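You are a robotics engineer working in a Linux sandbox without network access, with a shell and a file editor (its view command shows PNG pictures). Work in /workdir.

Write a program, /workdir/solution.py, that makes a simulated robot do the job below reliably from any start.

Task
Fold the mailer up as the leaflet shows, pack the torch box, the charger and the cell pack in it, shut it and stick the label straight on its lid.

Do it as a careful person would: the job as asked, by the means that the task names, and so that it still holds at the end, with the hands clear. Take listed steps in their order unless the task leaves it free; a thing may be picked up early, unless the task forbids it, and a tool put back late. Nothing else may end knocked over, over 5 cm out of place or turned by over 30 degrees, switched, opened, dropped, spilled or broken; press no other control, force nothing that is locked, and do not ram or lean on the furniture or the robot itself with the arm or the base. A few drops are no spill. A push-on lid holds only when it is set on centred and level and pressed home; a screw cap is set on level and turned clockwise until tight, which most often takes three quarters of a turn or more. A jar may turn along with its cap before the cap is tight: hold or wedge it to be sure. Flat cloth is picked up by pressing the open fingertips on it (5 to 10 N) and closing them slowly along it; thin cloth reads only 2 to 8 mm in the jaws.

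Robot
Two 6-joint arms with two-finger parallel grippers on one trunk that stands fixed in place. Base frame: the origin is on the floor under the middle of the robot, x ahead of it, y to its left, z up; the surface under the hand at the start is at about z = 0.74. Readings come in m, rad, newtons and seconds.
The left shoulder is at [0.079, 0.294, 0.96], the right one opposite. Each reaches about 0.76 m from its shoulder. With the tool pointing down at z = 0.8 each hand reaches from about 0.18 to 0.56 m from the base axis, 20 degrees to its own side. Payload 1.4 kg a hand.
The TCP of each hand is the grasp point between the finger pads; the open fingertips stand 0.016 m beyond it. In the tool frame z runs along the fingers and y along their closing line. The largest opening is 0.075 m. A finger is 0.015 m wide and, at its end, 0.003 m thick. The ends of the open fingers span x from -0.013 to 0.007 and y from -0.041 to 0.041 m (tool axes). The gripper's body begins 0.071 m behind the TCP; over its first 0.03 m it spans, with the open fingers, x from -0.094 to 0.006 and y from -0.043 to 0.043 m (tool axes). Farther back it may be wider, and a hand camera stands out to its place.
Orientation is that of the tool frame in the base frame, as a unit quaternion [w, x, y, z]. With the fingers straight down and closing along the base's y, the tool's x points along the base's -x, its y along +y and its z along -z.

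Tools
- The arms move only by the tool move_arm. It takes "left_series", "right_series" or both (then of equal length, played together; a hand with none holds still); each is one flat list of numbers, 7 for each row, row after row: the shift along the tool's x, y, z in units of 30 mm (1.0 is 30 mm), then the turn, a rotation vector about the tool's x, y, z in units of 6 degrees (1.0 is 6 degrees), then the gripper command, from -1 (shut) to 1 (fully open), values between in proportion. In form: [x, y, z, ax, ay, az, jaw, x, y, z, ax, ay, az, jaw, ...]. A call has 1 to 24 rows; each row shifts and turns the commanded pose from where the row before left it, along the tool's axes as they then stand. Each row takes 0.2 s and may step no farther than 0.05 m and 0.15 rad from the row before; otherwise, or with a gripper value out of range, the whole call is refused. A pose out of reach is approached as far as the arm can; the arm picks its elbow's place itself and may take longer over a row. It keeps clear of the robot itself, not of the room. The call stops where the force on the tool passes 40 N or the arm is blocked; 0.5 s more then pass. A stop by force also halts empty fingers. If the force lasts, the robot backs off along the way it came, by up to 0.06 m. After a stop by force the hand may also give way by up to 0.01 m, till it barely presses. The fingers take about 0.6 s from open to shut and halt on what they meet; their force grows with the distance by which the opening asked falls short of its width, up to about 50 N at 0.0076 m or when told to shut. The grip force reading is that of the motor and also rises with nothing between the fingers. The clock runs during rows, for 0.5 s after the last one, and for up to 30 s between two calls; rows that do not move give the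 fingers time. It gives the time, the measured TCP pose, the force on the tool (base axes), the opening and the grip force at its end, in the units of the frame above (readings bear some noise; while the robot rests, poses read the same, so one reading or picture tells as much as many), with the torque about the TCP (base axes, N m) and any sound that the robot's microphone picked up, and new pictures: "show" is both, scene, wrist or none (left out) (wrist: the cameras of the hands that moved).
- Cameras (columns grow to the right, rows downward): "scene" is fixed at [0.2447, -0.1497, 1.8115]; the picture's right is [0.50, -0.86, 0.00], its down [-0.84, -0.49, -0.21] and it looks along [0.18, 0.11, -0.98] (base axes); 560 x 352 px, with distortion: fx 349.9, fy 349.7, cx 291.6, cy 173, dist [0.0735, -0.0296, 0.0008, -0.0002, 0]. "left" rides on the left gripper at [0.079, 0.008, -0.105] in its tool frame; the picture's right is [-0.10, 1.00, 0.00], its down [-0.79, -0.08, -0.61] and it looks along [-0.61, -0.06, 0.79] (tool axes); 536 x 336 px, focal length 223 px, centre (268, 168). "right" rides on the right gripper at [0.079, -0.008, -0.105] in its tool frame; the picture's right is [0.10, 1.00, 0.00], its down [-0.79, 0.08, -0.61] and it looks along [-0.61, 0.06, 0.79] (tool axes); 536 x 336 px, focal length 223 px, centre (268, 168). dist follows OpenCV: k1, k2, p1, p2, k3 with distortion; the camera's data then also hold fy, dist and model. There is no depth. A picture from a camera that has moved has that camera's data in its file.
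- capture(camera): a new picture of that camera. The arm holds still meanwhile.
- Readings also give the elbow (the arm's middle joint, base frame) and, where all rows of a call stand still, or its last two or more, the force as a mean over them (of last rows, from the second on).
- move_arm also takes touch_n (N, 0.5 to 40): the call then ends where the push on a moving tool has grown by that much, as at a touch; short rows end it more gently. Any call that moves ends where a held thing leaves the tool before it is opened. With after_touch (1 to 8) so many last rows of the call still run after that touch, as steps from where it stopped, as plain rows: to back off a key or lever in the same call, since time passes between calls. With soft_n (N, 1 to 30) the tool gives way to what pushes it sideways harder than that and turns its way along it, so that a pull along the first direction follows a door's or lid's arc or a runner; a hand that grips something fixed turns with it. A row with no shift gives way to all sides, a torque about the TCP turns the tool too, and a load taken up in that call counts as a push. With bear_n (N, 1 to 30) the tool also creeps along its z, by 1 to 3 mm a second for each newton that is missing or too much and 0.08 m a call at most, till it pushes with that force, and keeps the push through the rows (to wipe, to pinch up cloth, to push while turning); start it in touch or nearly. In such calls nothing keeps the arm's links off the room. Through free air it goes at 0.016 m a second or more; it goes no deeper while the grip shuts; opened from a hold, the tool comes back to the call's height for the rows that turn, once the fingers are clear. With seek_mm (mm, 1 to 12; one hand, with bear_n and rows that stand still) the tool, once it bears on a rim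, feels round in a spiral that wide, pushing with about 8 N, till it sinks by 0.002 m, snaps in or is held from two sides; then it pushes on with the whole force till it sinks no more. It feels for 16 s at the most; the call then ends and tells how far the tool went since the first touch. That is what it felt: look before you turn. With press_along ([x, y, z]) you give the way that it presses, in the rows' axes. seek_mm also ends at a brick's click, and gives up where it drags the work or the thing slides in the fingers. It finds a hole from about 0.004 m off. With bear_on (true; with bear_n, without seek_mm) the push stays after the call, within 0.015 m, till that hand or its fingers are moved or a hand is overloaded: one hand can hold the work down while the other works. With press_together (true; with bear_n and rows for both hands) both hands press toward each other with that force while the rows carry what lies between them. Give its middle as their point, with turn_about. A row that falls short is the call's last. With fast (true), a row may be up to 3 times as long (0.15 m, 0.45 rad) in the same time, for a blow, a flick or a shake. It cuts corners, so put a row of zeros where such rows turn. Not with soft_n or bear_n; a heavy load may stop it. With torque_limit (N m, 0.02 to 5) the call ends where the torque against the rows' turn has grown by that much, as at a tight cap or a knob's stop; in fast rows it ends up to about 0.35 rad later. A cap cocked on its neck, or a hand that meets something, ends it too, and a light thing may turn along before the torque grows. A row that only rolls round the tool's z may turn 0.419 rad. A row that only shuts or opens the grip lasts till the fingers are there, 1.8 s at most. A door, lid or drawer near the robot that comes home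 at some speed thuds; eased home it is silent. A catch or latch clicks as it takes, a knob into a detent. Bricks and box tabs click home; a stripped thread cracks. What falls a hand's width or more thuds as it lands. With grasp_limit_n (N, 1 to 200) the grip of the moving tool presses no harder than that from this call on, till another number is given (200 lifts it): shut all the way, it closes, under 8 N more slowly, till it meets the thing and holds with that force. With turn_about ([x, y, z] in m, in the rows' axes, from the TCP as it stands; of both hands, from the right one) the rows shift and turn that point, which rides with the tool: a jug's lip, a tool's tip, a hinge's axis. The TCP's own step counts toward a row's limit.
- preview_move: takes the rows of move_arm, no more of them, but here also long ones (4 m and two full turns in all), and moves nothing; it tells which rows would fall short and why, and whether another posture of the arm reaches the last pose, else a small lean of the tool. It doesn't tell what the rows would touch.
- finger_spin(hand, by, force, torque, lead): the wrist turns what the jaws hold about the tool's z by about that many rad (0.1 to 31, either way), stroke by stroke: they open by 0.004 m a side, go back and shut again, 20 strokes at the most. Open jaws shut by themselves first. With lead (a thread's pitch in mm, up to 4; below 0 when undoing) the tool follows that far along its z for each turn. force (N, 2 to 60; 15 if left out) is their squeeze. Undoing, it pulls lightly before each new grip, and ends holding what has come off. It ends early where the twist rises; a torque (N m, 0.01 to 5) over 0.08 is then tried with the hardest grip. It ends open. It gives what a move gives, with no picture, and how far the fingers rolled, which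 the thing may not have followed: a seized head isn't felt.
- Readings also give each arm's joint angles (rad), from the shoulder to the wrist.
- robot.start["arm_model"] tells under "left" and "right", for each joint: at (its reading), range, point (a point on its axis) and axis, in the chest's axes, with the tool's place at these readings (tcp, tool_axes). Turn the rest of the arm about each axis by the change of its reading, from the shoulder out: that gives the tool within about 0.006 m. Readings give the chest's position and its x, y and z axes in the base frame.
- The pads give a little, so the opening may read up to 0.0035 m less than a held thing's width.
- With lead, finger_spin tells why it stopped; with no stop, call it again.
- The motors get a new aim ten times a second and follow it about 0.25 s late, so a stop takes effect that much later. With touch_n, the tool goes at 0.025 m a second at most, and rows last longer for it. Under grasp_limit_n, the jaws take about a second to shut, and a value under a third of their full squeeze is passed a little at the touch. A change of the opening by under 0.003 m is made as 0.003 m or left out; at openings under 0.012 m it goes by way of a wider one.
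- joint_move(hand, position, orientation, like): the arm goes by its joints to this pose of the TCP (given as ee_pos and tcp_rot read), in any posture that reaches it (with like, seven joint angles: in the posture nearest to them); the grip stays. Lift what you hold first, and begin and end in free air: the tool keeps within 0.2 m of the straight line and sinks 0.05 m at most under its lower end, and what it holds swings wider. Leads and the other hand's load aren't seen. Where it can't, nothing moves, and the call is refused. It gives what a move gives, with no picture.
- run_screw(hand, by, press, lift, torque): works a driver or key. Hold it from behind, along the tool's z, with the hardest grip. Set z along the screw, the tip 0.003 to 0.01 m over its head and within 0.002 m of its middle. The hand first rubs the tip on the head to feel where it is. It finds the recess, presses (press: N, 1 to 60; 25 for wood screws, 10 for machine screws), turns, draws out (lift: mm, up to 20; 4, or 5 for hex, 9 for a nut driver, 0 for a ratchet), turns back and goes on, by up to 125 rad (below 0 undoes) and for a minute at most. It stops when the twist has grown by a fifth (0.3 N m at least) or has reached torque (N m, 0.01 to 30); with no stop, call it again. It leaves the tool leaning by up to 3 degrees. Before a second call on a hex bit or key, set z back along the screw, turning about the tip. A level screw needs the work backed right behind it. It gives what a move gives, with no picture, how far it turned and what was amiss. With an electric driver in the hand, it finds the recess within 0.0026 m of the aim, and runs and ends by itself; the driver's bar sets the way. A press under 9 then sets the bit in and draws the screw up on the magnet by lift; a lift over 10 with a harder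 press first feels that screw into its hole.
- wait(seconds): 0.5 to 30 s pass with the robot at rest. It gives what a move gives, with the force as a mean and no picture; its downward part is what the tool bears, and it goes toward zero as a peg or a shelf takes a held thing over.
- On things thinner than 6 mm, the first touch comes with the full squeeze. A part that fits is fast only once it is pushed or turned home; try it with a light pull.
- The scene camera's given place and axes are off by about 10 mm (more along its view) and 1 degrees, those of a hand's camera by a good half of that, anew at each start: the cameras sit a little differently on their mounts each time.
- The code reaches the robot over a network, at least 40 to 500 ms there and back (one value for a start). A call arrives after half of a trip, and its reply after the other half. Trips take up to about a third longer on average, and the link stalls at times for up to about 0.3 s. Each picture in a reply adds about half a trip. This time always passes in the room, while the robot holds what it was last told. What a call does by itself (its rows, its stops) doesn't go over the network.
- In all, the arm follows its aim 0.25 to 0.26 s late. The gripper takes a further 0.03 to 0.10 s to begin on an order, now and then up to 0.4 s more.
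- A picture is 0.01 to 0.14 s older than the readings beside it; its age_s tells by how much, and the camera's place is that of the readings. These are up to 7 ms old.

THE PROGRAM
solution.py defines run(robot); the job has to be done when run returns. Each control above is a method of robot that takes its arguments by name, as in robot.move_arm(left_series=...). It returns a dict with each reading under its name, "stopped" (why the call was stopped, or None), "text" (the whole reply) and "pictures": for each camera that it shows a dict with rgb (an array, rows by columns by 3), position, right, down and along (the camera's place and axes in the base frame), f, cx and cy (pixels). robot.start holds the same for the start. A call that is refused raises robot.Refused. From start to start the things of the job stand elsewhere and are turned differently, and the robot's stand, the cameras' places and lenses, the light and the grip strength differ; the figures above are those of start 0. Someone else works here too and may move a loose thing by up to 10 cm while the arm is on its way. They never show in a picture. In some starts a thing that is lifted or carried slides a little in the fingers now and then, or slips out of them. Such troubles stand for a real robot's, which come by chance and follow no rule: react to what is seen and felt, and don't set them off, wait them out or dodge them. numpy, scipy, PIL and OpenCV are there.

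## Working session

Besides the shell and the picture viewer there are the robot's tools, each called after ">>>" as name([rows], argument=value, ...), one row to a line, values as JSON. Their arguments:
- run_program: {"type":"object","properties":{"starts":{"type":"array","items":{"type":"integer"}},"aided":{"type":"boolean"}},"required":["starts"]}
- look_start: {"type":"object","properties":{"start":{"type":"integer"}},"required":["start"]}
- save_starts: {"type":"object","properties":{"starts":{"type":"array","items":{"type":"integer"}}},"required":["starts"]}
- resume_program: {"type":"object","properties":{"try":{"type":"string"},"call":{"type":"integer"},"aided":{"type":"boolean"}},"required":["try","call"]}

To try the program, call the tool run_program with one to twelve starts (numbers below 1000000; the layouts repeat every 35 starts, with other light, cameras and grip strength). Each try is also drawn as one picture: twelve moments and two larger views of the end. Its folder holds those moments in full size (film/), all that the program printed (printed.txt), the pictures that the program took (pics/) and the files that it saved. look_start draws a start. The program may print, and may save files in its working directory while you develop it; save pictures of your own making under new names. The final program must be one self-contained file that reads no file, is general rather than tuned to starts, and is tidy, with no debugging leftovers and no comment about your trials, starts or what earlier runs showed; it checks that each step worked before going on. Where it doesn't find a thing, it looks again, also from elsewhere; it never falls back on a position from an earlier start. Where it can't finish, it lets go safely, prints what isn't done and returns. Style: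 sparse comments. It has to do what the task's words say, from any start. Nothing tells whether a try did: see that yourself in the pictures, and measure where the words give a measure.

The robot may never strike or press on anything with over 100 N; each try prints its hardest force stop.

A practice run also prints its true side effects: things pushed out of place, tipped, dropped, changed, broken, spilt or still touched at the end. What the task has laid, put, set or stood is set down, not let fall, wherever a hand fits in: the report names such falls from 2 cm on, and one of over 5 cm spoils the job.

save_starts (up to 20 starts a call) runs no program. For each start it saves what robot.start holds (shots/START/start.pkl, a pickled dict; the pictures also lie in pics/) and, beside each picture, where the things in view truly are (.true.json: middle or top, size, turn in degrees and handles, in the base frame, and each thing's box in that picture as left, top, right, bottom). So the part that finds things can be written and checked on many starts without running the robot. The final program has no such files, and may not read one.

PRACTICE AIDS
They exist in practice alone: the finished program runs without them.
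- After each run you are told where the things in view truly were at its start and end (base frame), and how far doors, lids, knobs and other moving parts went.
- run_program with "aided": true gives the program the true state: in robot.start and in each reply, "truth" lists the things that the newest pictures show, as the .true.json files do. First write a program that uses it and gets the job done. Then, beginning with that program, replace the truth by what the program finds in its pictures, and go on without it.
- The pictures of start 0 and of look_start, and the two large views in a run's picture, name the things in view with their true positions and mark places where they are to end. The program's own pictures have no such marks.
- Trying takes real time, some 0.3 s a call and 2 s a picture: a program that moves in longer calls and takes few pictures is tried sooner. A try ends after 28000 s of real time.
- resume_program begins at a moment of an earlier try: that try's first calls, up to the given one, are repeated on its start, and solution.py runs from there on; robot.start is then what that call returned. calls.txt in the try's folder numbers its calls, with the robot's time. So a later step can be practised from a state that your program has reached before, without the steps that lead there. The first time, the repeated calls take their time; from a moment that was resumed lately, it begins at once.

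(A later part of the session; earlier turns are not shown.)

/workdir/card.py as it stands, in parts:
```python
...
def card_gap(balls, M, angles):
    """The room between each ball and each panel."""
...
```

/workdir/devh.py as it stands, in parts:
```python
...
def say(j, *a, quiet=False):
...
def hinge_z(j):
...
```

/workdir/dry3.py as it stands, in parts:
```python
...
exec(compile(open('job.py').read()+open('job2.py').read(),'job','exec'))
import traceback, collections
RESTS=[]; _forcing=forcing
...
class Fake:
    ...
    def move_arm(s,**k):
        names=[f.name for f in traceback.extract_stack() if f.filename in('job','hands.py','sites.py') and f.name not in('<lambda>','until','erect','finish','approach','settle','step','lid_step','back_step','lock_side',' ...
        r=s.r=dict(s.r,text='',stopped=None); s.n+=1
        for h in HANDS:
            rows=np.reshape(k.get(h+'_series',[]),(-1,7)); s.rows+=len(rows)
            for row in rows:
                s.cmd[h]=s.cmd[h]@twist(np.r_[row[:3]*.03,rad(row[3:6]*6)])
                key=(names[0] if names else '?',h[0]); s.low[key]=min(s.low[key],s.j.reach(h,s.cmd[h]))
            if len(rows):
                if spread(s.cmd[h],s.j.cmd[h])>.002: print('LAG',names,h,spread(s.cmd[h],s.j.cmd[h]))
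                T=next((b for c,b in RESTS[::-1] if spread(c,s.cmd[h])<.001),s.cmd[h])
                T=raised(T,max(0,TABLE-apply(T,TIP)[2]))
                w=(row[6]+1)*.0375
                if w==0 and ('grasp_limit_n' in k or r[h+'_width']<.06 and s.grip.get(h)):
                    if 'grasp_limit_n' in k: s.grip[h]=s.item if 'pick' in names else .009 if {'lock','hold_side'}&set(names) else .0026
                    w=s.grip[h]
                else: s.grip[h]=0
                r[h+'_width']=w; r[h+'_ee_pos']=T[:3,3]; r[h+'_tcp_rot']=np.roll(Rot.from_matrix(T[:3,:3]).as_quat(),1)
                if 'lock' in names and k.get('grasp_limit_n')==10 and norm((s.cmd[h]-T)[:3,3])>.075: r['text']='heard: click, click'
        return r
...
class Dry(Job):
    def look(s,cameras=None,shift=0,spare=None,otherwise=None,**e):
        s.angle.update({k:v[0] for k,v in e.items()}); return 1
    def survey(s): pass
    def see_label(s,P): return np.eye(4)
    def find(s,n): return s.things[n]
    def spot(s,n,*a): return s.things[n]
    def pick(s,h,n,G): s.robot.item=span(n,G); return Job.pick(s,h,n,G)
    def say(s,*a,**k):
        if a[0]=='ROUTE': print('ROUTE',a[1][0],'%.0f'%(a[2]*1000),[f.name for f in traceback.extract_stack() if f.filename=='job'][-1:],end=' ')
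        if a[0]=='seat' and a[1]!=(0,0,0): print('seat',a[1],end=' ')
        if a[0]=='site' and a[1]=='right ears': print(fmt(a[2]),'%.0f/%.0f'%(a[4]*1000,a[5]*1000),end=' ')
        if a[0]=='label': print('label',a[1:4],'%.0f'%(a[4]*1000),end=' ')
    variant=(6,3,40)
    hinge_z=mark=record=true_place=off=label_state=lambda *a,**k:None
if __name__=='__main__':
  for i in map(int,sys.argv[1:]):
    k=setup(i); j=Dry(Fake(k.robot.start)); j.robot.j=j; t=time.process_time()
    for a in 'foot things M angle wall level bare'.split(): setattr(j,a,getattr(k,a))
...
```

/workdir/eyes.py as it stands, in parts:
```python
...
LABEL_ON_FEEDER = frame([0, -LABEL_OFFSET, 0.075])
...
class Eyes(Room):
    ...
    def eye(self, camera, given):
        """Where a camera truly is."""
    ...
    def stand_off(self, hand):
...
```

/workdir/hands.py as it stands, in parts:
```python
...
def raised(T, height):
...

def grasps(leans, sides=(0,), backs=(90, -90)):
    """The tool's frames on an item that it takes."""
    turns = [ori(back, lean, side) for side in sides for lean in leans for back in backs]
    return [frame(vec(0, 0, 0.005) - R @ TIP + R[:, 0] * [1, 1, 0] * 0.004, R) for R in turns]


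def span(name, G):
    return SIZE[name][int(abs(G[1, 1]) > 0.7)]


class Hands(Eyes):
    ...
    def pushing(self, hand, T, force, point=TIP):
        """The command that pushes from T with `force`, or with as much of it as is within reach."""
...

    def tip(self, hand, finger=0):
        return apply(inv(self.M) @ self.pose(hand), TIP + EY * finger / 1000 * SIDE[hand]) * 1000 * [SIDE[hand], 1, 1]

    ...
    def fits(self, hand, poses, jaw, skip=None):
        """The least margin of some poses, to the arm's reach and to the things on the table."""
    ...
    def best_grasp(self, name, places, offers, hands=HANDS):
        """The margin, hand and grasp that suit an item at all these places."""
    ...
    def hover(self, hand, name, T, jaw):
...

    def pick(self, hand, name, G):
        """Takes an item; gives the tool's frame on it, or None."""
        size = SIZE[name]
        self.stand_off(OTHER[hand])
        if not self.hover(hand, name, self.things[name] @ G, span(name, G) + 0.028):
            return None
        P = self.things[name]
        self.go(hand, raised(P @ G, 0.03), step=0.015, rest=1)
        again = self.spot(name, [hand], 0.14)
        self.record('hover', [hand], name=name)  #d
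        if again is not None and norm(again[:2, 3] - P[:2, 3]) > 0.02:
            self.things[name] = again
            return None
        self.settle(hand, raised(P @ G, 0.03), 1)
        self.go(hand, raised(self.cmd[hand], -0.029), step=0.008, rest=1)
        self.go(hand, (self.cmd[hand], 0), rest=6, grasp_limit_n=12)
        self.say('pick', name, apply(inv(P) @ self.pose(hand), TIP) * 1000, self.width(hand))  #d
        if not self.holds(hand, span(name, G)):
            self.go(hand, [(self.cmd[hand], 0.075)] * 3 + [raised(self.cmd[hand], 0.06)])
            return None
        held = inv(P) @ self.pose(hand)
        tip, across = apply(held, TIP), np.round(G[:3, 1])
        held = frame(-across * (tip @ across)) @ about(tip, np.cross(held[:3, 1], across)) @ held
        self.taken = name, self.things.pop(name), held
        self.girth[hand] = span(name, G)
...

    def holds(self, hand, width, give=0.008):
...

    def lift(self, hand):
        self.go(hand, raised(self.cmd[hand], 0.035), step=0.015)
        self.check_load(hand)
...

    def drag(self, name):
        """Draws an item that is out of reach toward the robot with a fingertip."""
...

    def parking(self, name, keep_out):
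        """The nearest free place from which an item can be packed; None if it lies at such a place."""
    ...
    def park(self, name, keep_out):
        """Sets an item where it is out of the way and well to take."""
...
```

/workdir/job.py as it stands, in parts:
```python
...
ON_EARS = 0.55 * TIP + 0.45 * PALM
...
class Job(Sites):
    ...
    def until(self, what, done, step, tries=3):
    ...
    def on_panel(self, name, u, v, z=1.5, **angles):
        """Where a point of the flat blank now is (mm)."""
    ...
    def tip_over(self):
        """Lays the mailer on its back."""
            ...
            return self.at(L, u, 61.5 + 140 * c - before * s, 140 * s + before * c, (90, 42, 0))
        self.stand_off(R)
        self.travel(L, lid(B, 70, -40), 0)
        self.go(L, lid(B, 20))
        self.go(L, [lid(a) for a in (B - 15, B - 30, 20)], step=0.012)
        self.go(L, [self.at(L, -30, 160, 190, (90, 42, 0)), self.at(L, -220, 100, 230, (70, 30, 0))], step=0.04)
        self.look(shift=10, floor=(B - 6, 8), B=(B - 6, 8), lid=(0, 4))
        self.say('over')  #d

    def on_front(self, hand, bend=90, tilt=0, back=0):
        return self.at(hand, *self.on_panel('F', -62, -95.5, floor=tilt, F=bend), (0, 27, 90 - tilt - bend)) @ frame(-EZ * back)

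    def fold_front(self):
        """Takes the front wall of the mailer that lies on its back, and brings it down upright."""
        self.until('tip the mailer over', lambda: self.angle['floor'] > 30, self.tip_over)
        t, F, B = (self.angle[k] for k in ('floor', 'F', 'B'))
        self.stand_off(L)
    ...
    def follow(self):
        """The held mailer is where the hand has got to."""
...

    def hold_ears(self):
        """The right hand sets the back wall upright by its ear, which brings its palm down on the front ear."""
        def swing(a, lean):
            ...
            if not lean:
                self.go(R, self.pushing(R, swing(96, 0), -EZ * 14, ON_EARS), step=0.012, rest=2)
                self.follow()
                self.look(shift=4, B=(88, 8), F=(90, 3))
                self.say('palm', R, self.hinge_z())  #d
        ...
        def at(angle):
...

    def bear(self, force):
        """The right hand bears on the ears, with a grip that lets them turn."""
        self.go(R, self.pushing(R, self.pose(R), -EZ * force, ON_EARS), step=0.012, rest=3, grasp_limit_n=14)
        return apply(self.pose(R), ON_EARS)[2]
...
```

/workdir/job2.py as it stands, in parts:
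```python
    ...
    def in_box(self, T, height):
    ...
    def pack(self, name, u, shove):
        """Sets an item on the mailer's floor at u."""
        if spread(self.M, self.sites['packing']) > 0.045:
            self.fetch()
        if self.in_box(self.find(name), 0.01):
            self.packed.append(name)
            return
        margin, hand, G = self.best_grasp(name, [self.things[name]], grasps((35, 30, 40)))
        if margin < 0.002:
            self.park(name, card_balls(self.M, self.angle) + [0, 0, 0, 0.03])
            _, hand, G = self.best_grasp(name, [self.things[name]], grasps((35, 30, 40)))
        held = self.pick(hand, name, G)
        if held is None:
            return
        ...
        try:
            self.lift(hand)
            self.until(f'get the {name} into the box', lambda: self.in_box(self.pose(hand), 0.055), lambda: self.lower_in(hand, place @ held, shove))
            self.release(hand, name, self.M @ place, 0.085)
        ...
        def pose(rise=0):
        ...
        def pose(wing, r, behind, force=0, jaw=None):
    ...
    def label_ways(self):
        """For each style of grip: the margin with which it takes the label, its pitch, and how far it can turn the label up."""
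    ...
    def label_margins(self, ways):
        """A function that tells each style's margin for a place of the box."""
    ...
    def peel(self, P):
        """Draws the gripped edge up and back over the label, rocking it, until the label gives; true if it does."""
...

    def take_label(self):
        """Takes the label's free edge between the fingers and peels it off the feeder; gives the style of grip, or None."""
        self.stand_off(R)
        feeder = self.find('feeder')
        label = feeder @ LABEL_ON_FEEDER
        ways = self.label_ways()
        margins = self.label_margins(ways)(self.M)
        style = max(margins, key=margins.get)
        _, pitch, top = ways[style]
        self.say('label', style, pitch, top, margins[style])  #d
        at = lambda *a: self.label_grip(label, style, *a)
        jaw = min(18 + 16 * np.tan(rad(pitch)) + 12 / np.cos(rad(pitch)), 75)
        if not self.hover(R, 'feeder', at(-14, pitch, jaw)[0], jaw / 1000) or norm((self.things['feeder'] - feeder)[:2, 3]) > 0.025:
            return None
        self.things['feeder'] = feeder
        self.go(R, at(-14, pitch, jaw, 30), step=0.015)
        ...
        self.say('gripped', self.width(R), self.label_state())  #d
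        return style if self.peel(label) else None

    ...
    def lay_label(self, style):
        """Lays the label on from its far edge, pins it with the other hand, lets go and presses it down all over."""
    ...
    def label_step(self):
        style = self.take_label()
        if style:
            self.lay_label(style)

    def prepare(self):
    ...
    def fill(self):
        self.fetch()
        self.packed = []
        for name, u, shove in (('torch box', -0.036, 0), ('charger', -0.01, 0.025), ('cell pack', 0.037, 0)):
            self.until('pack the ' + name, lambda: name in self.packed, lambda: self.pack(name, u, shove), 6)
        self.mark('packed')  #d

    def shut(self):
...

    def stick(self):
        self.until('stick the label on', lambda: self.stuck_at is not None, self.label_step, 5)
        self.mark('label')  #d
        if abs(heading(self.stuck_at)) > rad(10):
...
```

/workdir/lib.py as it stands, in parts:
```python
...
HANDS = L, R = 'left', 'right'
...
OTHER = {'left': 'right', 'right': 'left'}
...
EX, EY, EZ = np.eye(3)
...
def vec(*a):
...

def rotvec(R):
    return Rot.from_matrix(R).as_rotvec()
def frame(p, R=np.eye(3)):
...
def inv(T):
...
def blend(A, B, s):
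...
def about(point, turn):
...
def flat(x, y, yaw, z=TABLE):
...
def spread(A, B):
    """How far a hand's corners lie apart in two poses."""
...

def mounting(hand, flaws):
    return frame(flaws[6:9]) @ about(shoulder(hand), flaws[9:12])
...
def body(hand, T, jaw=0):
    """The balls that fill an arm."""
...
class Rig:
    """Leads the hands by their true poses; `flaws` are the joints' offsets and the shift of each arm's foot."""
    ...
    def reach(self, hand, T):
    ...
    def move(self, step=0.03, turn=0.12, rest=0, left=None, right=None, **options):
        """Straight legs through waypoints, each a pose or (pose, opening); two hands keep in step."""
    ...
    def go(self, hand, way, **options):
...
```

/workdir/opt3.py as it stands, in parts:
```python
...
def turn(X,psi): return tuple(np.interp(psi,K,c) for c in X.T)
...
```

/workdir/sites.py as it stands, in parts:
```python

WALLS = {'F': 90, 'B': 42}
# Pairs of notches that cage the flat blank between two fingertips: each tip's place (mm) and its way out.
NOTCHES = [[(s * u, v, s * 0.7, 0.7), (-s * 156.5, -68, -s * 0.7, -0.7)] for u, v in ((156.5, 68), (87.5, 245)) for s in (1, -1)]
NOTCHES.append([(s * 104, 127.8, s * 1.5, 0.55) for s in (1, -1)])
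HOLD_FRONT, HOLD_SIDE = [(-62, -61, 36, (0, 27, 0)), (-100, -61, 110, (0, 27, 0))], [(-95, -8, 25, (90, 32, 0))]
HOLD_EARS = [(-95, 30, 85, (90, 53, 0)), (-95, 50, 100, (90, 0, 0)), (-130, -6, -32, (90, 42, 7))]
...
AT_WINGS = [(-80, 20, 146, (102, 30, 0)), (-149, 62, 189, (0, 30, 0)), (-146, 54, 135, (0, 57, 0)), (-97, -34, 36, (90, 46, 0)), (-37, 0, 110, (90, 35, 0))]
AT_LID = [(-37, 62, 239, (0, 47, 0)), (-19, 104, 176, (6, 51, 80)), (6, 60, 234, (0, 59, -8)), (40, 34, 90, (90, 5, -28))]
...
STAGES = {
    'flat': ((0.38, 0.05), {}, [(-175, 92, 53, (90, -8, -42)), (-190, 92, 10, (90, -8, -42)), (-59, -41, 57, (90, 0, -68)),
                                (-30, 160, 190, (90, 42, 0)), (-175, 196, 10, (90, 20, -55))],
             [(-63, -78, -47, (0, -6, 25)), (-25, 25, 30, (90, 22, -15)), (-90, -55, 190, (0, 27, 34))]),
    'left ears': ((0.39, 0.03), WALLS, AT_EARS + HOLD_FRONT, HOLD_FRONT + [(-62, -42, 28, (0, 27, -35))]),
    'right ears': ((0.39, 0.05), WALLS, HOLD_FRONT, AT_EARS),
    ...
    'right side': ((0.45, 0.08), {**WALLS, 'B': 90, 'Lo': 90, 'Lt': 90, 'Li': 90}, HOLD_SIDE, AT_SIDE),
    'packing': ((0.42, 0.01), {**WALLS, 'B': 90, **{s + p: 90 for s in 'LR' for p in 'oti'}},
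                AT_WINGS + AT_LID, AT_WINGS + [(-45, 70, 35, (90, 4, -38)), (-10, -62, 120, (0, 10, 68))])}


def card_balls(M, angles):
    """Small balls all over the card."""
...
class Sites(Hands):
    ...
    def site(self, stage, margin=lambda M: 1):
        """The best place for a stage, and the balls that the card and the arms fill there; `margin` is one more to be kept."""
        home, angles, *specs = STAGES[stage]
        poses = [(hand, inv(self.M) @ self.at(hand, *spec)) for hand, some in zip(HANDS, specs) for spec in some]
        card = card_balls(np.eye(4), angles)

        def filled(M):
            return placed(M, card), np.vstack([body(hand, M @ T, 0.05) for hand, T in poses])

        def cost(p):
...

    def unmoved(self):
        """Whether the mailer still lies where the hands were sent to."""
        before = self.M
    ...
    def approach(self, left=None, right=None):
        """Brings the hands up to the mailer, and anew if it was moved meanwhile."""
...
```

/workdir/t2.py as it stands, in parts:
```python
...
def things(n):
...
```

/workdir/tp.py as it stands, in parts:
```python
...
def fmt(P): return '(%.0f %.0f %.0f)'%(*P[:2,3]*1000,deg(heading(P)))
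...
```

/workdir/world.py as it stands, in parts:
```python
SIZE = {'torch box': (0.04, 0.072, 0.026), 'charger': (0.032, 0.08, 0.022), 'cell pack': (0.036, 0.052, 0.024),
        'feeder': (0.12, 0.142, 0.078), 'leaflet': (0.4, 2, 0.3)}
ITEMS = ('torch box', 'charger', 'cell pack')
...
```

View /workdir/v/a.png

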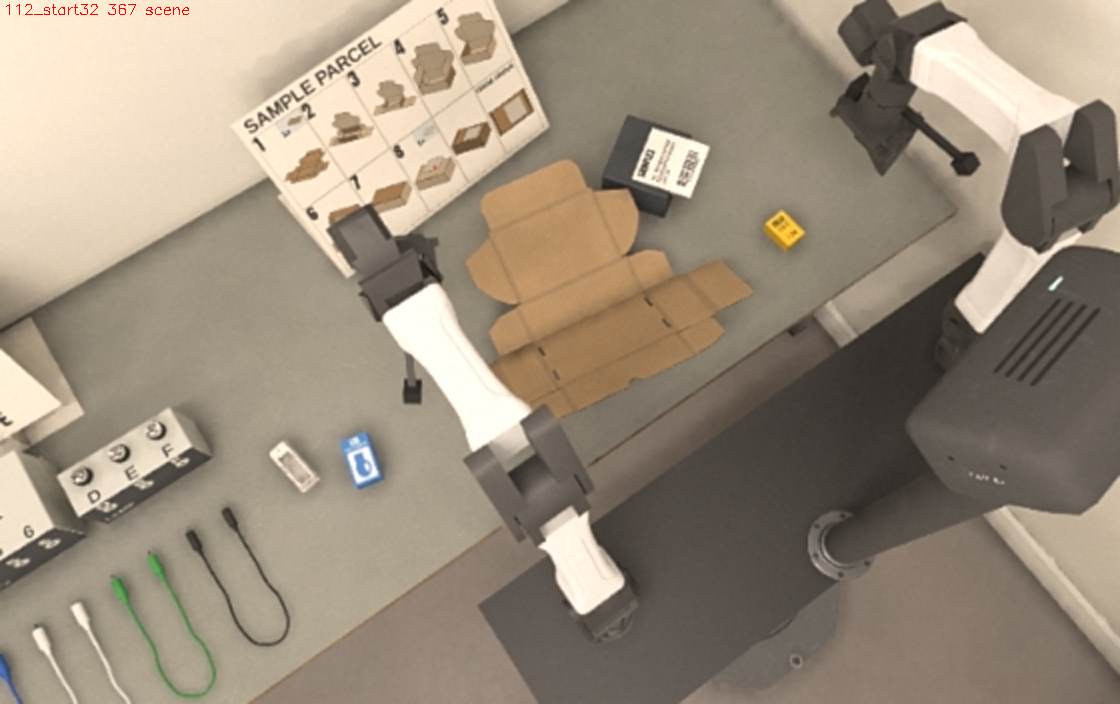

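```bash
cd /workdir && python - <<'E'
import re
def sub(f,a,b,n=1):
    s=open(f).read(); assert s.count(a)>=1,(f,a); 
    if n==1: assert s.count(a)==1,(f,a,s.count(a))
    open(f,'w').write(s.replace(a,b))
# A: palm lands on the front ear
sub('job.py',"""                self.go(R, self.pushing(R, swing(96, 0), -EZ * 14, ON_EARS), step=0.012, rest=2)
                self.follow()
""","""                self.land_palm(swing(96, 0))
                self.follow()
""")
sub('job.py',"""    def hold_ears(self):
""","""    def land_palm(self, T):
        \"\"\"Bears down on the ears; a hand that stands too high slides down the one that it holds.\"\"\"
        self.go(R, self.pushing(R, T, -EZ * 14, ON_EARS), step=0.012, rest=2)
        if self.tip(R)[2] > 12:
            for force in (14, 19, 24):
                self.bear(force, 7)
                self.say('slid down', force, R, self.hinge_z())  #d
                if self.tip(R)[2] < 11:
                    break
            self.bear(14, 40)

    def hold_ears(self):
""")
sub('job.py',"""    def bear(self, force):
        \"\"\"The right hand bears on the ears, with a grip that lets them turn.\"\"\"
        self.go(R, self.pushing(R, self.pose(R), -EZ * force, ON_EARS), step=0.012, rest=3, grasp_limit_n=14)""","""    def bear(self, force, grip=14):
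        \"\"\"The right hand bears on the ears; a light grip lets them turn.\"\"\"
        self.go(R, self.pushing(R, self.pose(R), -EZ * force, ON_EARS), step=0.012, rest=3, grasp_limit_n=grip)""")
# C: front wall close to the trunk
sub('job.py',"""    def on_front(self, hand, bend=90, tilt=0, back=0):
        return self.at(hand, *self.on_panel('F', -62, -95.5, floor=tilt, F=bend), (0, 27, 90 - tilt - bend)) @ frame(-EZ * back)
""","""    def on_front(self, hand, bend=90, tilt=0, back=0):
        \"\"\"The hand on the front wall; steeper than a slanting wall where the trunk is in its way.\"\"\"
        slant, place = 90 - tilt - bend, self.on_panel('F', -62, -95.5, floor=tilt, F=bend)
        offers = [self.at(hand, *place, (0, 27, slant - steep)) @ frame(-EZ * back) for steep in range(0, 45, 7) if steep <= max(slant, 0)]
        return max(offers, key=lambda T: min(self.reach(hand, T), 0.004))
""")
sub('job.py',"lambda: self.angle['floor'] > 30","lambda: self.angle['floor'] > 25")
sub('sites.py',"""        card = card_balls(np.eye(4), angles)

        def filled""","""        card = card_balls(np.eye(4), angles)
        if stage == 'flat':
            card = np.vstack([card, card_balls(SWERVE, angles)])

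        def filled""")
sub('sites.py',"""WALLS = {'F': 90, 'B': 42}
""","""WALLS = {'F': 90, 'B': 42}
OPEN_BOX = {'F': 90, 'B': 90, **{side + panel: 90 for side in 'LR' for panel in 'oti'}}
# The blank may turn this far about the finger that pins it while its back wall is folded.
SWERVE = about(vec(0.05, -0.042, 0), -EZ * 0.2)
""")
sub('sites.py',"""    'packing': ((0.42, 0.01), {**WALLS, 'B': 90, **{s + p: 90 for s in 'LR' for p in 'oti'}},
                AT_WINGS + AT_LID, AT_WINGS + [(-45, 70, 35, (90, 4, -38)), (-10, -62, 120, (0, 10, 68))])}
""","""    'packing': ((0.42, 0.01), OPEN_BOX, AT_WINGS + AT_LID, AT_WINGS + [(-45, 70, 35, (90, 4, -38)), (-10, -62, 120, (0, 10, 68))])}
LABELLING = ((0.42, 0.01), {**OPEN_BOX, 'lid': 90, 'tuck': 90}, [(-116, 0, 40, (90, 15, -32)), AT_LID[-1]], [(-116, 0, 40, (90, 15, -32))])
""")
sub('sites.py',"home, angles, *specs = STAGES[stage]","home, angles, *specs = STAGES.get(stage, LABELLING)")
# E: slide the shut box
sub('sites.py',"""    def unmoved(self):
""","""    def nudge(self, goal):
        \"\"\"Slides the shut box to the goal, between two fingertips.\"\"\"
        def ease(hand, turn):
            T = self.at(hand, -116, 0, 40, turn)
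            return min(self.fits(hand, [T, raised(T, 0.06), goal @ inv(self.M) @ T], 0), 0.02)

        def beside(hand, out, z=40, force=0):
            return self.at(hand, -102 - out, 0, z, turns[hand], 0, (force, 0, 0))
        turns = {h: max(((back, lean, -32) for back in (90, 110) for lean in (15, 0, 30, 45)), key=lambda turn: ease(h, turn)) for h in HANDS}
        self.approach(left=lambda: (beside(L, 14, 100), 0), right=lambda: (beside(R, 14, 100), 0))
        self.move(**{h: [beside(h, 14), beside(h, 0), beside(h, 0, force=6)] for h in HANDS}, step=0.01)
        start = self.M
        for share in (0.25, 0.5, 0.75, 1):
            self.M = blend(start, goal, share)
            self.move(**{h: beside(h, 0, force=6) for h in HANDS}, step=0.01)
        self.move(**{h: [beside(h, 0), beside(h, 14), beside(h, 20, 110)] for h in HANDS}, step=0.012)
        for hand in HANDS:
            self.stand_off(hand)
        self.look(shift=15)
        self.say('nudged', start, goal, self.M, turns)  #d

    def unmoved(self):
""")
sub('job2.py',"""    def take_label(self):
        \"\"\"Takes the label's free edge between the fingers and peels it off the feeder; gives the style of grip, or None.\"\"\"
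        self.stand_off(R)
        feeder = self.find('feeder')
        label = feeder @ LABEL_ON_FEEDER
        ways = self.label_ways()
        margins = self.label_margins(ways)(self.M)
        style = max(margins, key=margins.get)
        _, pitch, top = ways[style]
        self.say('label', style, pitch, top, margins[style])  #d
        at""","""    def take_label(self, style, pitch, top):
        \"\"\"Takes the label's free edge between the fingers and peels it off the feeder; true if it came.\"\"\"
        feeder = self.things['feeder']
        label = feeder @ LABEL_ON_FEEDER
        at""")
sub('job2.py',"""> 0.025:
            return None
        self.things['feeder'] = feeder""","""> 0.025:
            return False
        self.things['feeder'] = feeder""")
sub('job2.py',"return style if self.peel(label) else None","return self.peel(label)")
sub('job2.py',"""        style = self.take_label()
        if style:
            self.lay_label(style)
""","""        self.stand_off(R)
        self.find('feeder')
        self.look()
        ways = self.label_ways()
        margins = self.label_margins(ways)
        ease = lambda M: max(margins(M).values())
        if ease(self.M) < 0.006:
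            goal = self.site('labelling', ease)[0]
            if ease(goal) > ease(self.M) + 0.004:
                self.nudge(goal)
        style = max(margins(self.M), key=margins(self.M).get)
        self.say('label', style, *ways[style][1:], ease(self.M))  #d
        if self.take_label(style, *ways[style][1:]):
            self.lay_label(style)
""")
sub('job2.py',"""    def stick(self):
""","""    def stick(self):
        self.drill('nudge')  #d
""")
# D: an item that fell into the box is taken again
sub('hands.py',"""    def pick(self, hand, name, G):
        \"\"\"Takes an item; gives the tool's frame on it, or None.\"\"\"
        size = SIZE[name]
        self.stand_off(OTHER[hand])
        if not self.hover(hand, name, self.things[name] @ G, span(name, G) + 0.028):""","""    def pick(self, hand, name, G, spare=0.028):
        \"\"\"Takes an item with jaws that are wider by `spare`; gives the tool's frame on it, or None.\"\"\"
        size, jaw = SIZE[name], min(span(name, G) + spare, 0.075)
        self.stand_off(OTHER[hand])
        if not self.hover(hand, name, self.things[name] @ G, jaw):""")
sub('hands.py',"[(self.cmd[hand], 0.075)] * 3 + [raised(self.cmd[hand], 0.06)]","[(self.cmd[hand], jaw)] * 3 + [raised(self.cmd[hand], 0.08)]")
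sub('hands.py',"""    def lift(self, hand):
        self.go(hand, raised(self.cmd[hand], 0.035), step=0.015)""","""    def lift(self, hand, height=0.035):
        self.go(hand, raised(self.cmd[hand], height), step=0.015)""")
sub('job2.py',"""        \"\"\"Sets an item on the mailer's floor at u.\"\"\"
""","""        \"\"\"Sets an item on the mailer's floor at u; one that has slipped and fallen in is taken again, if the fingers fit.\"\"\"
""")
sub('job2.py',"""        if self.in_box(self.find(name), 0.01):
            self.packed.append(name)
            return
        margin, hand, G = self.best_grasp(name, [self.things[name]], grasps((35, 30, 40)))
        if margin < 0.002:
            self.park(name, card_balls(self.M, self.angle) + [0, 0, 0, 0.03])
            _, hand, G = self.best_grasp(name, [self.things[name]], grasps((35, 30, 40)))
        held = self.pick(hand, name, G)
""","""        P = self.find(name)
        margin, hand, G = self.best_grasp(name, [P], grasps((35, 30, 40)))
        inside = self.in_box(P, 0.01)
        if inside:
            self.fallen.append(name)
            room = card_gap(body(hand, raised(P @ G, 0.004), span(name, G) + 0.014), self.M, self.angle).min()
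            self.say('inside', name, hand, margin, room)  #d
            if min(margin, room) < -0.007 or self.fallen.count(name) > 2:
                self.packed.append(name)
                return
        elif margin < 0.002:
            self.park(name, card_balls(self.M, self.angle) + [0, 0, 0, 0.03])
            _, hand, G = self.best_grasp(name, [self.things[name]], grasps((35, 30, 40)))
        held = self.pick(hand, name, G, 0.014 if inside else 0.028)
""")
sub('job2.py',"""            self.lift(hand)
            self.until(f'get""","""            self.lift(hand, 0.08 if inside else 0.035)
            self.until(f'get""")
sub('job2.py',"        self.packed = []\n","        self.packed, self.fallen = [], []\n")
sub('job2.py',"""lambda: self.pack(name, u, shove), 6)
""","""lambda: self.pack(name, u, shove), 6)
            self.drill('retake', name, u, shove)  #d
""")
# rotation matrices no longer share a name with the right hand
def ren(f,start,end):
    s=open(f).read(); i=s.index(start); k=s.index(end,i)
    open(f,'w').write(s[:i]+re.sub(r'\bR\b','O',s[i:k])+s[k:])
ren('lib.py','def rotvec','def mounting')
ren('hands.py','def grasps','def span'); ren('hands.py','    def at(','    def tip('); ren('hands.py','    def drag(','    def parking(')
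open('devh.py','a').write('''
DRILL = True
def drill(j, what, *a):
    k = int(abs(j.key[0] * 1000 + j.key[1] * 700 + j.key[3] * 300)) // 10
    if not DRILL: return
    if what == 'retake' and ITEMS[k % 3] == a[0]:
        j.say('DRILL', a[0]); j.packed.remove(a[0])
        j.until('pack the ' + a[0], lambda: a[0] in j.packed, lambda: j.pack(*a), 6)
    if what == 'nudge' and k % 2:
        j.say('DRILL nudge'); j.nudge(j.M @ flat(-0.02, -0.045, -0.15, 0))
Rig.drill = drill
''')
sub('dry3.py',"hinge_z=mark=","drill=hinge_z=mark=")
E
grep -nE "\bR\b" see.py card.py eyes.py world.py | head -20; (python dry3.py 6 32 14 20 23 25 28 34 > /tmp/d1 2>&1 & python dry3.py 18 16 22 24 26 33 19 31 > /tmp/d2 2>&1; wait); cat /tmp/d1 /tmp/d2 | cut -c1-330
```

```text
card.py:17:    for s, n in ((-1, 'L'), (1, 'R')):
eyes.py:214:        for hand in (R, L):
world.py:78:        if gap(body(L, *left), body(R, self.pose(R))) < 0.07:
world.py:79:            self.travel(R, aside(R), exact=False)
world.py:81:        self.travel(R, *right)
6 (384 104 -88) 24/0 Traceback (most recent call last):
  File "/workdir/dry3.py", line 57, in <module>
    j.prepare(); j.erect(); j.fill(); j.shut(); j.stick(); j.clear_off()
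                            ~~~~~~^^
  File "job", line 847, in fill
  File "job", line 27, in until
    if 'grasp_limit_n' in k: s.grip[h]=s.item if 'pick' in names else .009 if {'lock','hold_side'}&set(names) else .0026
    
  File "job", line 847, in <lambda>
  File "job", line 513, in pack
TypeError: Dry.pick() takes 4 positional arguments but 5 were given
18 (371 60 -101) 24/0 Traceback (most recent call last):
  File "/workdir/dry3.py", line 57, in <module>
    j.prepare(); j.erect(); j.fill(); j.shut(); j.stick(); j.clear_off()
                            ~~~~~~^^
  File "job", line 847, in fill
  File "job", line 27, in until
    if 'grasp_limit_n' in k: s.grip[h]=s.item if 'pick' in names else .009 if {'lock','hold_side'}&set(names) else .0026
    
  File "job", line 847, in <lambda>
  File "job", line 513, in pack
TypeError: Dry.pick() takes 4 positional arguments but 5 were given
```

```bash
cd /workdir && sed -i 's/def pick(s,h,n,G): s.robot.item=span(n,G); return Job.pick(s,h,n,G)/def pick(s,h,n,G,*a): s.robot.item=span(n,G); return Job.pick(s,h,n,G,*a)/' dry3.py && python - <<'E'
s=open('/workdir/dry3.py').read()
s=s.replace("    variant=(6,3,40)\n","    variant=(6,3,40)\n    def tip_over(s):\n        Job.tip_over(s)\n        if os.environ.get('LOW'): s.angle['floor']=34; s.M=s.M@SWERVE\n")
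s=s.replace("import traceback,","import os, traceback,")
s=s.replace("j.shut(); j.stick()","j.shut(); os.environ.get('LOW') and j.nudge(j.M@flat(-.02,-.06,-.15,0)); j.stick()")
s=s.replace("        if a[0]=='label':","        if a[0]=='nudged': print('nudged',fmt(a[2]),a[4],end=' ')\n        if a[0]=='site' and a[1]=='flat': print('flat',fmt(a[2]),end=' ')\n        if a[0]=='label':")
open('/workdir/dry3.py','w').write(s)
E
(LOW=1 python dry3.py 6 32 14 20 23 25 28 34 > /tmp/d1 2>&1 & python dry3.py 18 16 22 24 26 33 19 31 > /tmp/d2 2>&1; wait); cat /tmp/d1 /tmp/d2 | cut -c1-430
```

```text
6 flat (380 50 -90) (384 104 -88) 24/0 nudged (365 12 -93) {'left': (90, 15, -32), 'right': (90, 15, -32)} nudged (426 -2 -84) {'left': (90, 15, -32), 'right': (90, 15, -32)} label ((1, 0), 35, 72) 22 {} calls 404 rows 3541 cpu 27
32 flat (373 115 -82) (379 54 -106) 21/10 nudged (340 89 -96) {'left': (90, 15, -32), 'right': (90, 15, -32)} nudged (410 26 -92) {'left': (110, 0, -32), 'right': (110, 0, -32)} label ((-1, 0), 35, 88) 32 {} calls 374 rows 3314 cpu 24
14 flat (380 50 -90) (391 145 -88) 22/0 nudged (360 30 -99) {'left': (90, 15, -32), 'right': (90, 15, -32)} label ((-1, -10), 45, 88) 17 ROUTE r 16 ['lay_label'] {'stick.r': 2} calls 306 rows 2839 cpu 21
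20 flat (380 50 -90) (374 45 -104) 22/0 ROUTE r 3 ['pack'] nudged (360 30 -99) {'left': (90, 15, -32), 'right': (90, 15, -32)} label ((-1, -10), 35, 72) 16 ROUTE r 16 ['lay_label'] {'stick.r': 2} calls 310 rows 2834 cpu 23
23 flat (380 50 -90) (387 146 -87) 23/0 nudged (360 30 -99) {'left': (90, 15, -32), 'right': (90, 15, -32)} nudged (420 10 -90) {'left': (90, 15, -32), 'right': (90, 15, -32)} label ((-1, 20), 35, 88) 32 {'fill.l': 3} calls 332 rows 3068 cpu 22
25 flat (380 50 -90) (390 50 -90) 26/0 nudged (360 30 -99) {'left': (90, 15, -32), 'right': (90, 15, -32)} label ((-1, -10), 35, 88) 17 ROUTE r 16 ['lay_label'] {'stick.r': 2} calls 318 rows 2890 cpu 23
28 flat (327 105 -93) (358 236 -87) 41/0 ROUTE l 3 ['tip_over'] nudged (363 40 -97) {'left': (90, 15, -32), 'right': (110, 15, -32)} label ((-1, -10), 35, 88) 17 ROUTE r 14 ['lay_label'] {'fold_back.r': 2, 'fold_front.r': -16} calls 314 rows 2947 cpu 25
34 flat (379 76 -88) (380 223 -87) 22/0 nudged (356 65 -98) {'left': (90, 15, -32), 'right': (90, 15, -32)} nudged (404 30 -94) {'left': (90, 15, -32), 'right': (90, 15, -32)} label ((-1, 10), 35, 88) 33 {} calls 328 rows 3045 cpu 22
18 flat (380 50 -90) (371 60 -101) 24/0 label ((-1, 30), 35, 72) 9 {} calls 302 rows 2747 cpu 19
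16 flat (380 50 -90) (385 125 -87) 22/0 label ((-1, 10), 35, 88) 33 {'fill.l': 1} calls 313 rows 2886 cpu 22
22 flat (380 57 -89) (378 1 -105) 23/0 label ((-1, 20), 35, 80) 28 {} calls 296 rows 2690 cpu 22
24 flat (380 50 -90) (390 57 -89) 23/0 label ((-1, 10), 25, 88) 32 {} calls 290 rows 2658 cpu 22
26 flat (380 50 -90) (379 142 -89) 52/0 label ((-1, 10), 35, 88) 33 {} calls 289 rows 2714 cpu 19
33 flat (379 58 -89) (380 7 -98) 39/0 label ((-1, 10), 35, 72) 26 {} calls 348 rows 3072 cpu 20
19 flat (380 50 -90) (373 -10 -103) 22/0 label ((-1, -20), 35, 88) 30 ROUTE r 3 ['lay_label'] {'fill.r': 3} calls 302 rows 2783 cpu 21
31 flat (327 135 -93) (332 267 -82) 22/0 ROUTE l 12 ['tip_over'] label ((-1, 0), 72, 88) 28 {'fold_back.r': 2, 'fill.r': 1} calls 319 rows 2932 cpu 27
```

```bash
cd /workdir && python - <<'E'
s=open('job2.py').read()
a="""        if ease(self.M) < 0.006:
            goal = self.site('labelling', ease)[0]
            if ease(goal) > ease(self.M) + 0.004:
                self.nudge(goal)
"""
b="""        if ease(self.M) < 0.006 or self.M[0, 3] < 0.37:
            goal = self.site('labelling', ease)[0]
            if spread(goal, self.M) > 0.015:
                self.nudge(goal)
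"""
if a in s: open('job2.py','w').write(s.replace(a,b))
print(b in open('job2.py').read())
E
LOW=1 python dry3.py 14 | cut -c1-400; mkdir -p old/v13 && cp lib.py card.py see.py world.py eyes.py hands.py sites.py job.py job2.py devh.py old/v13/ && ./b.sh
```

```text
True
14 flat (380 50 -90) (391 145 -88) 22/0 nudged (360 30 -99) {'left': (90, 15, -32), 'right': (90, 15, -32)} nudged (420 10 -90) {'left': (90, 15, -32), 'right': (90, 15, -32)} label ((-1, 10), 45, 88) 32 {} calls 316 rows 2958 cpu 30
built
```

>>> run_program(starts=[14,16,18,20,22,23,24,26,28,32,33,34], aided=true)

```text
start 14: the program ran to its end; ended at 1089 s after 604 calls; force stops 0; side effects: none; picture: runs/114_start14/film.png
truly, at the start (base frame, m): mailer middle [0.439, 0.128, 0.741], turned -116.0 degrees; torch box middle [0.403, 0.392, 0.753], turned 126.0 degrees; mailer inside top [0.442, 0.126, 0.743], turned -116.0 degrees; charger middle [0.535, 0.434, 0.751], turned -81.0 degrees; cell pack middle [0.34, -0.338, 0.752], turned 174.0 degrees; label middle [0.472, -0.31, 0.815], turned -77.0 degrees; mailer right inner wall middle [0.35, -0.051, 0.741], turned to 0.0 degrees (shut 90.0, open 0.0); mailer right wall top middle [0.366, -0.02, 0.741], turned to 0.0 degrees (shut 90.0, open 0.0); mailer front wall middle [0.356, 0.169, 0.741], turned to 0.0 degrees (shut 90.0, open 0.0); mailer right front ear middle [0.302, 0.059, 0.741], turned to -0.0 degrees (shut 90.0, open 0.0); mailer right outer wall middle [0.381, 0.011, 0.741], turned to 0.0 degrees (shut 90.0, open 0.0); mailer left front ear middle [0.411, 0.278, 0.741], turned to -0.0 degrees (shut 90.0, open 0.0); mailer right back ear middle [0.467, -0.023, 0.741], turned to 0.0 degrees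 (shut 90.0, open 0.0); mailer left outer wall middle [0.496, 0.244, 0.741], turned to 0.0 degrees (shut 90.0, open 0.0); mailer left wall top middle [0.512, 0.275, 0.741], turned to 0.0 degrees (shut 90.0, open 0.0); mailer back wall middle [0.522, 0.086, 0.741], turned to -0.0 degrees (shut 90.0, open 0.0)
truly, at the end (base frame, m): label middle [0.409, 0.019, 0.804], turned -87.0 degrees; label feeder middle [0.507, -0.302, 0.777], turned -77.0 degrees; mailer left wall top middle [0.402, 0.121, 0.805], turned to 88.4 degrees (shut 90.0, open 0.0); black lead middle [0.374, 0.595, 0.743]; mailer left outer wall middle [0.402, 0.124, 0.773], turned to 89.6 degrees (shut 90.0, open 0.0); mailer left inner wall middle [0.402, 0.117, 0.774], turned to 91.0 degrees (shut 90.0, open 0.0); mailer right wall top middle [0.408, -0.07, 0.805], turned to 87.3 degrees (shut 90.0, open 0.0); mailer left lid wing middle [0.403, 0.111, 0.779], turned to 94.3 degrees (shut 90.0, open 0.0); mailer right outer wall middle [0.408, -0.073, 0.773], turned to 89.6 degrees (shut 90.0, open 0.0); black plug middle [0.486, 0.567, 0.746], turned -90.0 degrees; mailer right inner wall middle [0.408, -0.066, 0.774], turned to 92.0 degrees (shut 90.0, open 0.0); mailer right lid wing middle [0.408, -0.06, 0.779], turned to 94.5 degrees (shut 90.0, open 0.0); black plug middle [0.486, 0.623, 0.746], turned -90.0 degrees; mailer lid middle [0.406, 0.025, 0.802], turned to 91.2 degrees (shut 90.0, open 0.0); mailer front wall middle [0.343, 0.023, 0.773], turned to 89.3 degrees (shut 90.0, open 0.0); green plug middle [0.486, 0.682, 0.746], turned -90.0 degrees
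truly, parts that move: mailer right inner wall turns from 90 (shut) to 0 (open) degrees: 0 at the start, 0 to 109.9 on the way, 92 at the end; mailer right wall top turns from 90 (shut) to 0 (open) degrees: 0 at the start, 0 to 99.3 on the way, 87.3 at the end; mailer front wall turns from 90 (shut) to 0 (open) degrees: 0 at the start, 0 to 124.6 on the way, 89.3 at the end; mailer right front ear turns from 90 (shut) to 0 (open) degrees: -0 at the start, -0 to 170.4 on the way, 89.5 at the end; mailer right outer wall turns from 90 (shut) to 0 (open) degrees: 0 at the start, 0 to 90.4 on the way, 89.6 at the end; mailer left front ear turns from 90 (shut) to 0 (open) degrees: -0 at the start, -0 to 170 on the way, 89.6 at the end; mailer right back ear turns from 90 (shut) to 0 (open) degrees: 0 at the start, -1.3 to 172 on the way, 89.6 at the end; mailer left outer wall turns from 90 (shut) to 0 (open) degrees: 0 at the start, 0 to 90.4 on the way, 89.6 at the end

start 16: the program ran to its end; ended at 1489 s after 836 calls; force stops 0; side effects: none; picture: runs/114_start16/film.png
truly, at the start (base frame, m): mailer middle [0.432, -0.056, 0.741], turned -93.0 degrees; torch box middle [0.324, 0.273, 0.753], turned -104.0 degrees; mailer inside top [0.436, -0.057, 0.743], turned -93.0 degrees; charger middle [0.564, 0.192, 0.751], turned -156.0 degrees; cell pack middle [0.305, -0.296, 0.752], turned 119.0 degrees; label middle [0.512, -0.317, 0.815], turned -92.0 degrees; mailer right front ear middle [0.333, -0.173, 0.741], turned to -0.0 degrees (shut 90.0, open 0.0); mailer right wall top middle [0.422, -0.221, 0.741], turned to 0.0 degrees (shut 90.0, open 0.0); mailer right outer wall middle [0.424, -0.186, 0.741], turned to 0.0 degrees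 (shut 90.0, open 0.0); mailer right inner wall middle [0.42, -0.255, 0.741], turned to 0.0 degrees (shut 90.0, open 0.0); mailer left front ear middle [0.348, 0.071, 0.741], turned to -0.0 degrees (shut 90.0, open 0.0); mailer front wall middle [0.339, -0.051, 0.741], turned to 0.0 degrees (shut 90.0, open 0.0); mailer left wall top middle [0.442, 0.108, 0.741], turned to 0.0 degrees (shut 90.0, open 0.0); mailer left outer wall middle [0.44, 0.074, 0.741], turned to 0.0 degrees (shut 90.0, open 0.0); mailer right back ear middle [0.516, -0.184, 0.741], turned to 0.0 degrees (shut 90.0, open 0.0); mailer left inner wall middle [0.444, 0.143, 0.741], turned to 0.0 degrees (shut 90.0, open 0.0)
truly, at the end (base frame, m): label middle [0.384, 0.041, 0.804], turned -96.0 degrees; black lead middle [0.374, 0.495, 0.743]; mailer left wall top middle [0.401, 0.143, 0.805], turned to 87.5 degrees (shut 90.0, open 0.0); label feeder middle [0.548, -0.318, 0.777], turned -92.0 degrees; black plug middle [0.486, 0.467, 0.746], turned -90.0 degrees; mailer left outer wall middle [0.402, 0.146, 0.773], turned to 89.6 degrees (shut 90.0, open 0.0); mailer left inner wall middle [0.4, 0.139, 0.774], turned to 91.9 degrees (shut 90.0, open 0.0); mailer left lid wing middle [0.4, 0.133, 0.779], turned to 94.7 degrees (shut 90.0, open 0.0); black plug middle [0.486, 0.523, 0.746], turned -90.0 degrees; green plug middle [0.486, 0.582, 0.746], turned -90.0 degrees; mailer right wall top middle [0.371, -0.045, 0.805], turned to 87.4 degrees (shut 90.0, open 0.0); mailer front wall middle [0.325, 0.059, 0.773], turned to 89.2 degrees (shut 90.0, open 0.0); mailer tuck flap middle [0.328, 0.058, 0.772], turned to 88.6 degrees (shut 90.0, open 0.0); mailer right outer wall middle [0.371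, -0.048, 0.773], turned to 89.6 degrees (shut 90.0, open 0.0); mailer lid middle [0.386, 0.049, 0.802], turned to 91.0 degrees (shut 90.0, open 0.0); mailer right lid wing middle [0.373, -0.035, 0.779], turned to 94.4 degrees (shut 90.0, open 0.0)
truly, parts that move: mailer right front ear turns from 90 (shut) to 0 (open) degrees: -0 at the start, -0 to 172 on the way, 89.5 at the end; mailer right wall top turns from 90 (shut) to 0 (open) degrees: 0 at the start, 0 to 99.3 on the way, 87.4 at the end; mailer right outer wall turns from 90 (shut) to 0 (open) degrees: 0 at the start, 0 to 90.4 on the way, 89.6 at the end; mailer right inner wall turns from 90 (shut) to 0 (open) degrees: 0 at the start, 0 to 110.1 on the way, 92 at the end; mailer left front ear turns from 90 (shut) to 0 (open) degrees: -0 at the start, -0 to 171.9 on the way, 89.6 at the end; mailer front wall turns from 90 (shut) to 0 (open) degrees: 0 at the start, 0 to 124 on the way, 89.2 at the end; mailer left wall top turns from 90 (shut) to 0 (open) degrees: 0 at the start, 0 to 91.8 on the way, 87.5 at the end; mailer left outer wall turns from 90 (shut) to 0 (open) degrees: 0 at the start, 0 to 90.4 on the way, 89.6 at the end

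start 18: the program ran to its end; ended at 1029 s after 607 calls; force stops 0; side effects: none; picture: runs/114_start18/film.png
truly, at the start (base frame, m): mailer middle [0.443, 0.072, 0.741], turned -90.0 degrees; torch box middle [0.426, 0.403, 0.753], turned 162.0 degrees; mailer inside top [0.447, 0.072, 0.743], turned -90.0 degrees; charger middle [0.6, 0.338, 0.751], turned -118.0 degrees; cell pack middle [0.365, -0.263, 0.752], turned 63.0 degrees; label middle [0.65, -0.271, 0.815], turned -91.0 degrees; mailer right front ear middle [0.35, -0.05, 0.741], turned to -0.0 degrees (shut 90.0, open 0.0); mailer right wall top middle [0.441, -0.093, 0.741], turned to 0.0 degrees (shut 90.0, open 0.0); mailer right outer wall middle [0.442, -0.058, 0.741], turned to 0.0 degrees (shut 90.0, open 0.0); mailer front wall middle [0.35, 0.072, 0.741], turned to 0.0 degrees (shut 90.0, open 0.0); mailer right inner wall middle [0.441, -0.127, 0.741], turned to 0.0 degrees (shut 90.0, open 0.0); black lead middle [0.424, 0.595, 0.743]; mailer right back ear middle [0.533, -0.051, 0.741], turned to 0.0 degrees (shut 90.0, open 0.0); mailer left front ear middle [0.352, 0.195, 0.741], turned to -0.0 degrees (shut 90.0, open 0.0); mailer left inner wall middle [0.444, 0.271, 0.741], turned to 0.0 degrees (shut 90.0, open 0.0); mailer back wall middle [0.536, 0.071, 0.741], turned to -0.0 degrees (shut 90.0, open 0.0)
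truly, at the end (base frame, m): label middle [0.378, 0.023, 0.804], turned -102.0 degrees; mailer left wall top middle [0.397, 0.126, 0.805], turned to 87.9 degrees (shut 90.0, open 0.0); mailer left outer wall middle [0.398, 0.129, 0.773], turned to 89.6 degrees (shut 90.0, open 0.0); mailer left lid wing middle [0.396, 0.116, 0.779], turned to 93.6 degrees (shut 90.0, open 0.0); black lead middle [0.424, 0.595, 0.743]; mailer right wall top middle [0.365, -0.062, 0.805], turned to 87.6 degrees (shut 90.0, open 0.0); mailer right outer wall middle [0.365, -0.065, 0.773], turned to 89.6 degrees (shut 90.0, open 0.0); mailer right inner wall middle [0.366, -0.058, 0.774], turned to 91.8 degrees (shut 90.0, open 0.0); mailer right lid wing middle [0.367, -0.052, 0.779], turned to 94.1 degrees (shut 90.0, open 0.0); mailer front wall middle [0.32, 0.043, 0.773], turned to 89.3 degrees (shut 90.0, open 0.0); mailer tuck flap middle [0.323, 0.042, 0.772], turned to 88.5 degrees (shut 90.0, open 0.0); mailer lid middle [0.382, 0.032, 0.802], turned to 91.1 degrees (shut 90.0, open 0.0); black plug middle [0.536, 0.567, 0.746], turned -90.0 degrees; black plug middle [0.536, 0.623, 0.746], turned -90.0 degrees; mailer back wall middle [0.441, 0.022, 0.773], turned to 91.1 degrees (shut 90.0, open 0.0); label feeder middle [0.686, -0.271, 0.777], turned -91.0 degrees
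truly, parts that move: mailer right front ear turns from 90 (shut) to 0 (open) degrees: -0 at the start, -0 to 171.6 on the way, 89.5 at the end; mailer right wall top turns from 90 (shut) to 0 (open) degrees: 0 at the start, 0 to 99.4 on the way, 87.6 at the end; mailer right outer wall turns from 90 (shut) to 0 (open) degrees: 0 at the start, 0 to 90.4 on the way, 89.6 at the end; mailer front wall turns from 90 (shut) to 0 (open) degrees: 0 at the start, 0 to 123.8 on the way, 89.3 at the end; mailer right inner wall turns from 90 (shut) to 0 (open) degrees: 0 at the start, 0 to 107.8 on the way, 91.8 at the end; mailer right back ear turns from 90 (shut) to 0 (open) degrees: 0 at the start, -3.2 to 172 on the way, 89.6 at the end; mailer left front ear turns from 90 (shut) to 0 (open) degrees: -0 at the start, -0 to 170.6 on the way, 89.5 at the end; mailer left inner wall turns from 90 (shut) to 0 (open) degrees: 0 at the start, 0 to 109.4 on the way, 91.4 at the end

start 20: the program ran to its end; ended at 1116 s after 610 calls; force stops 0; side effects: none; picture: runs/114_start20/film.png
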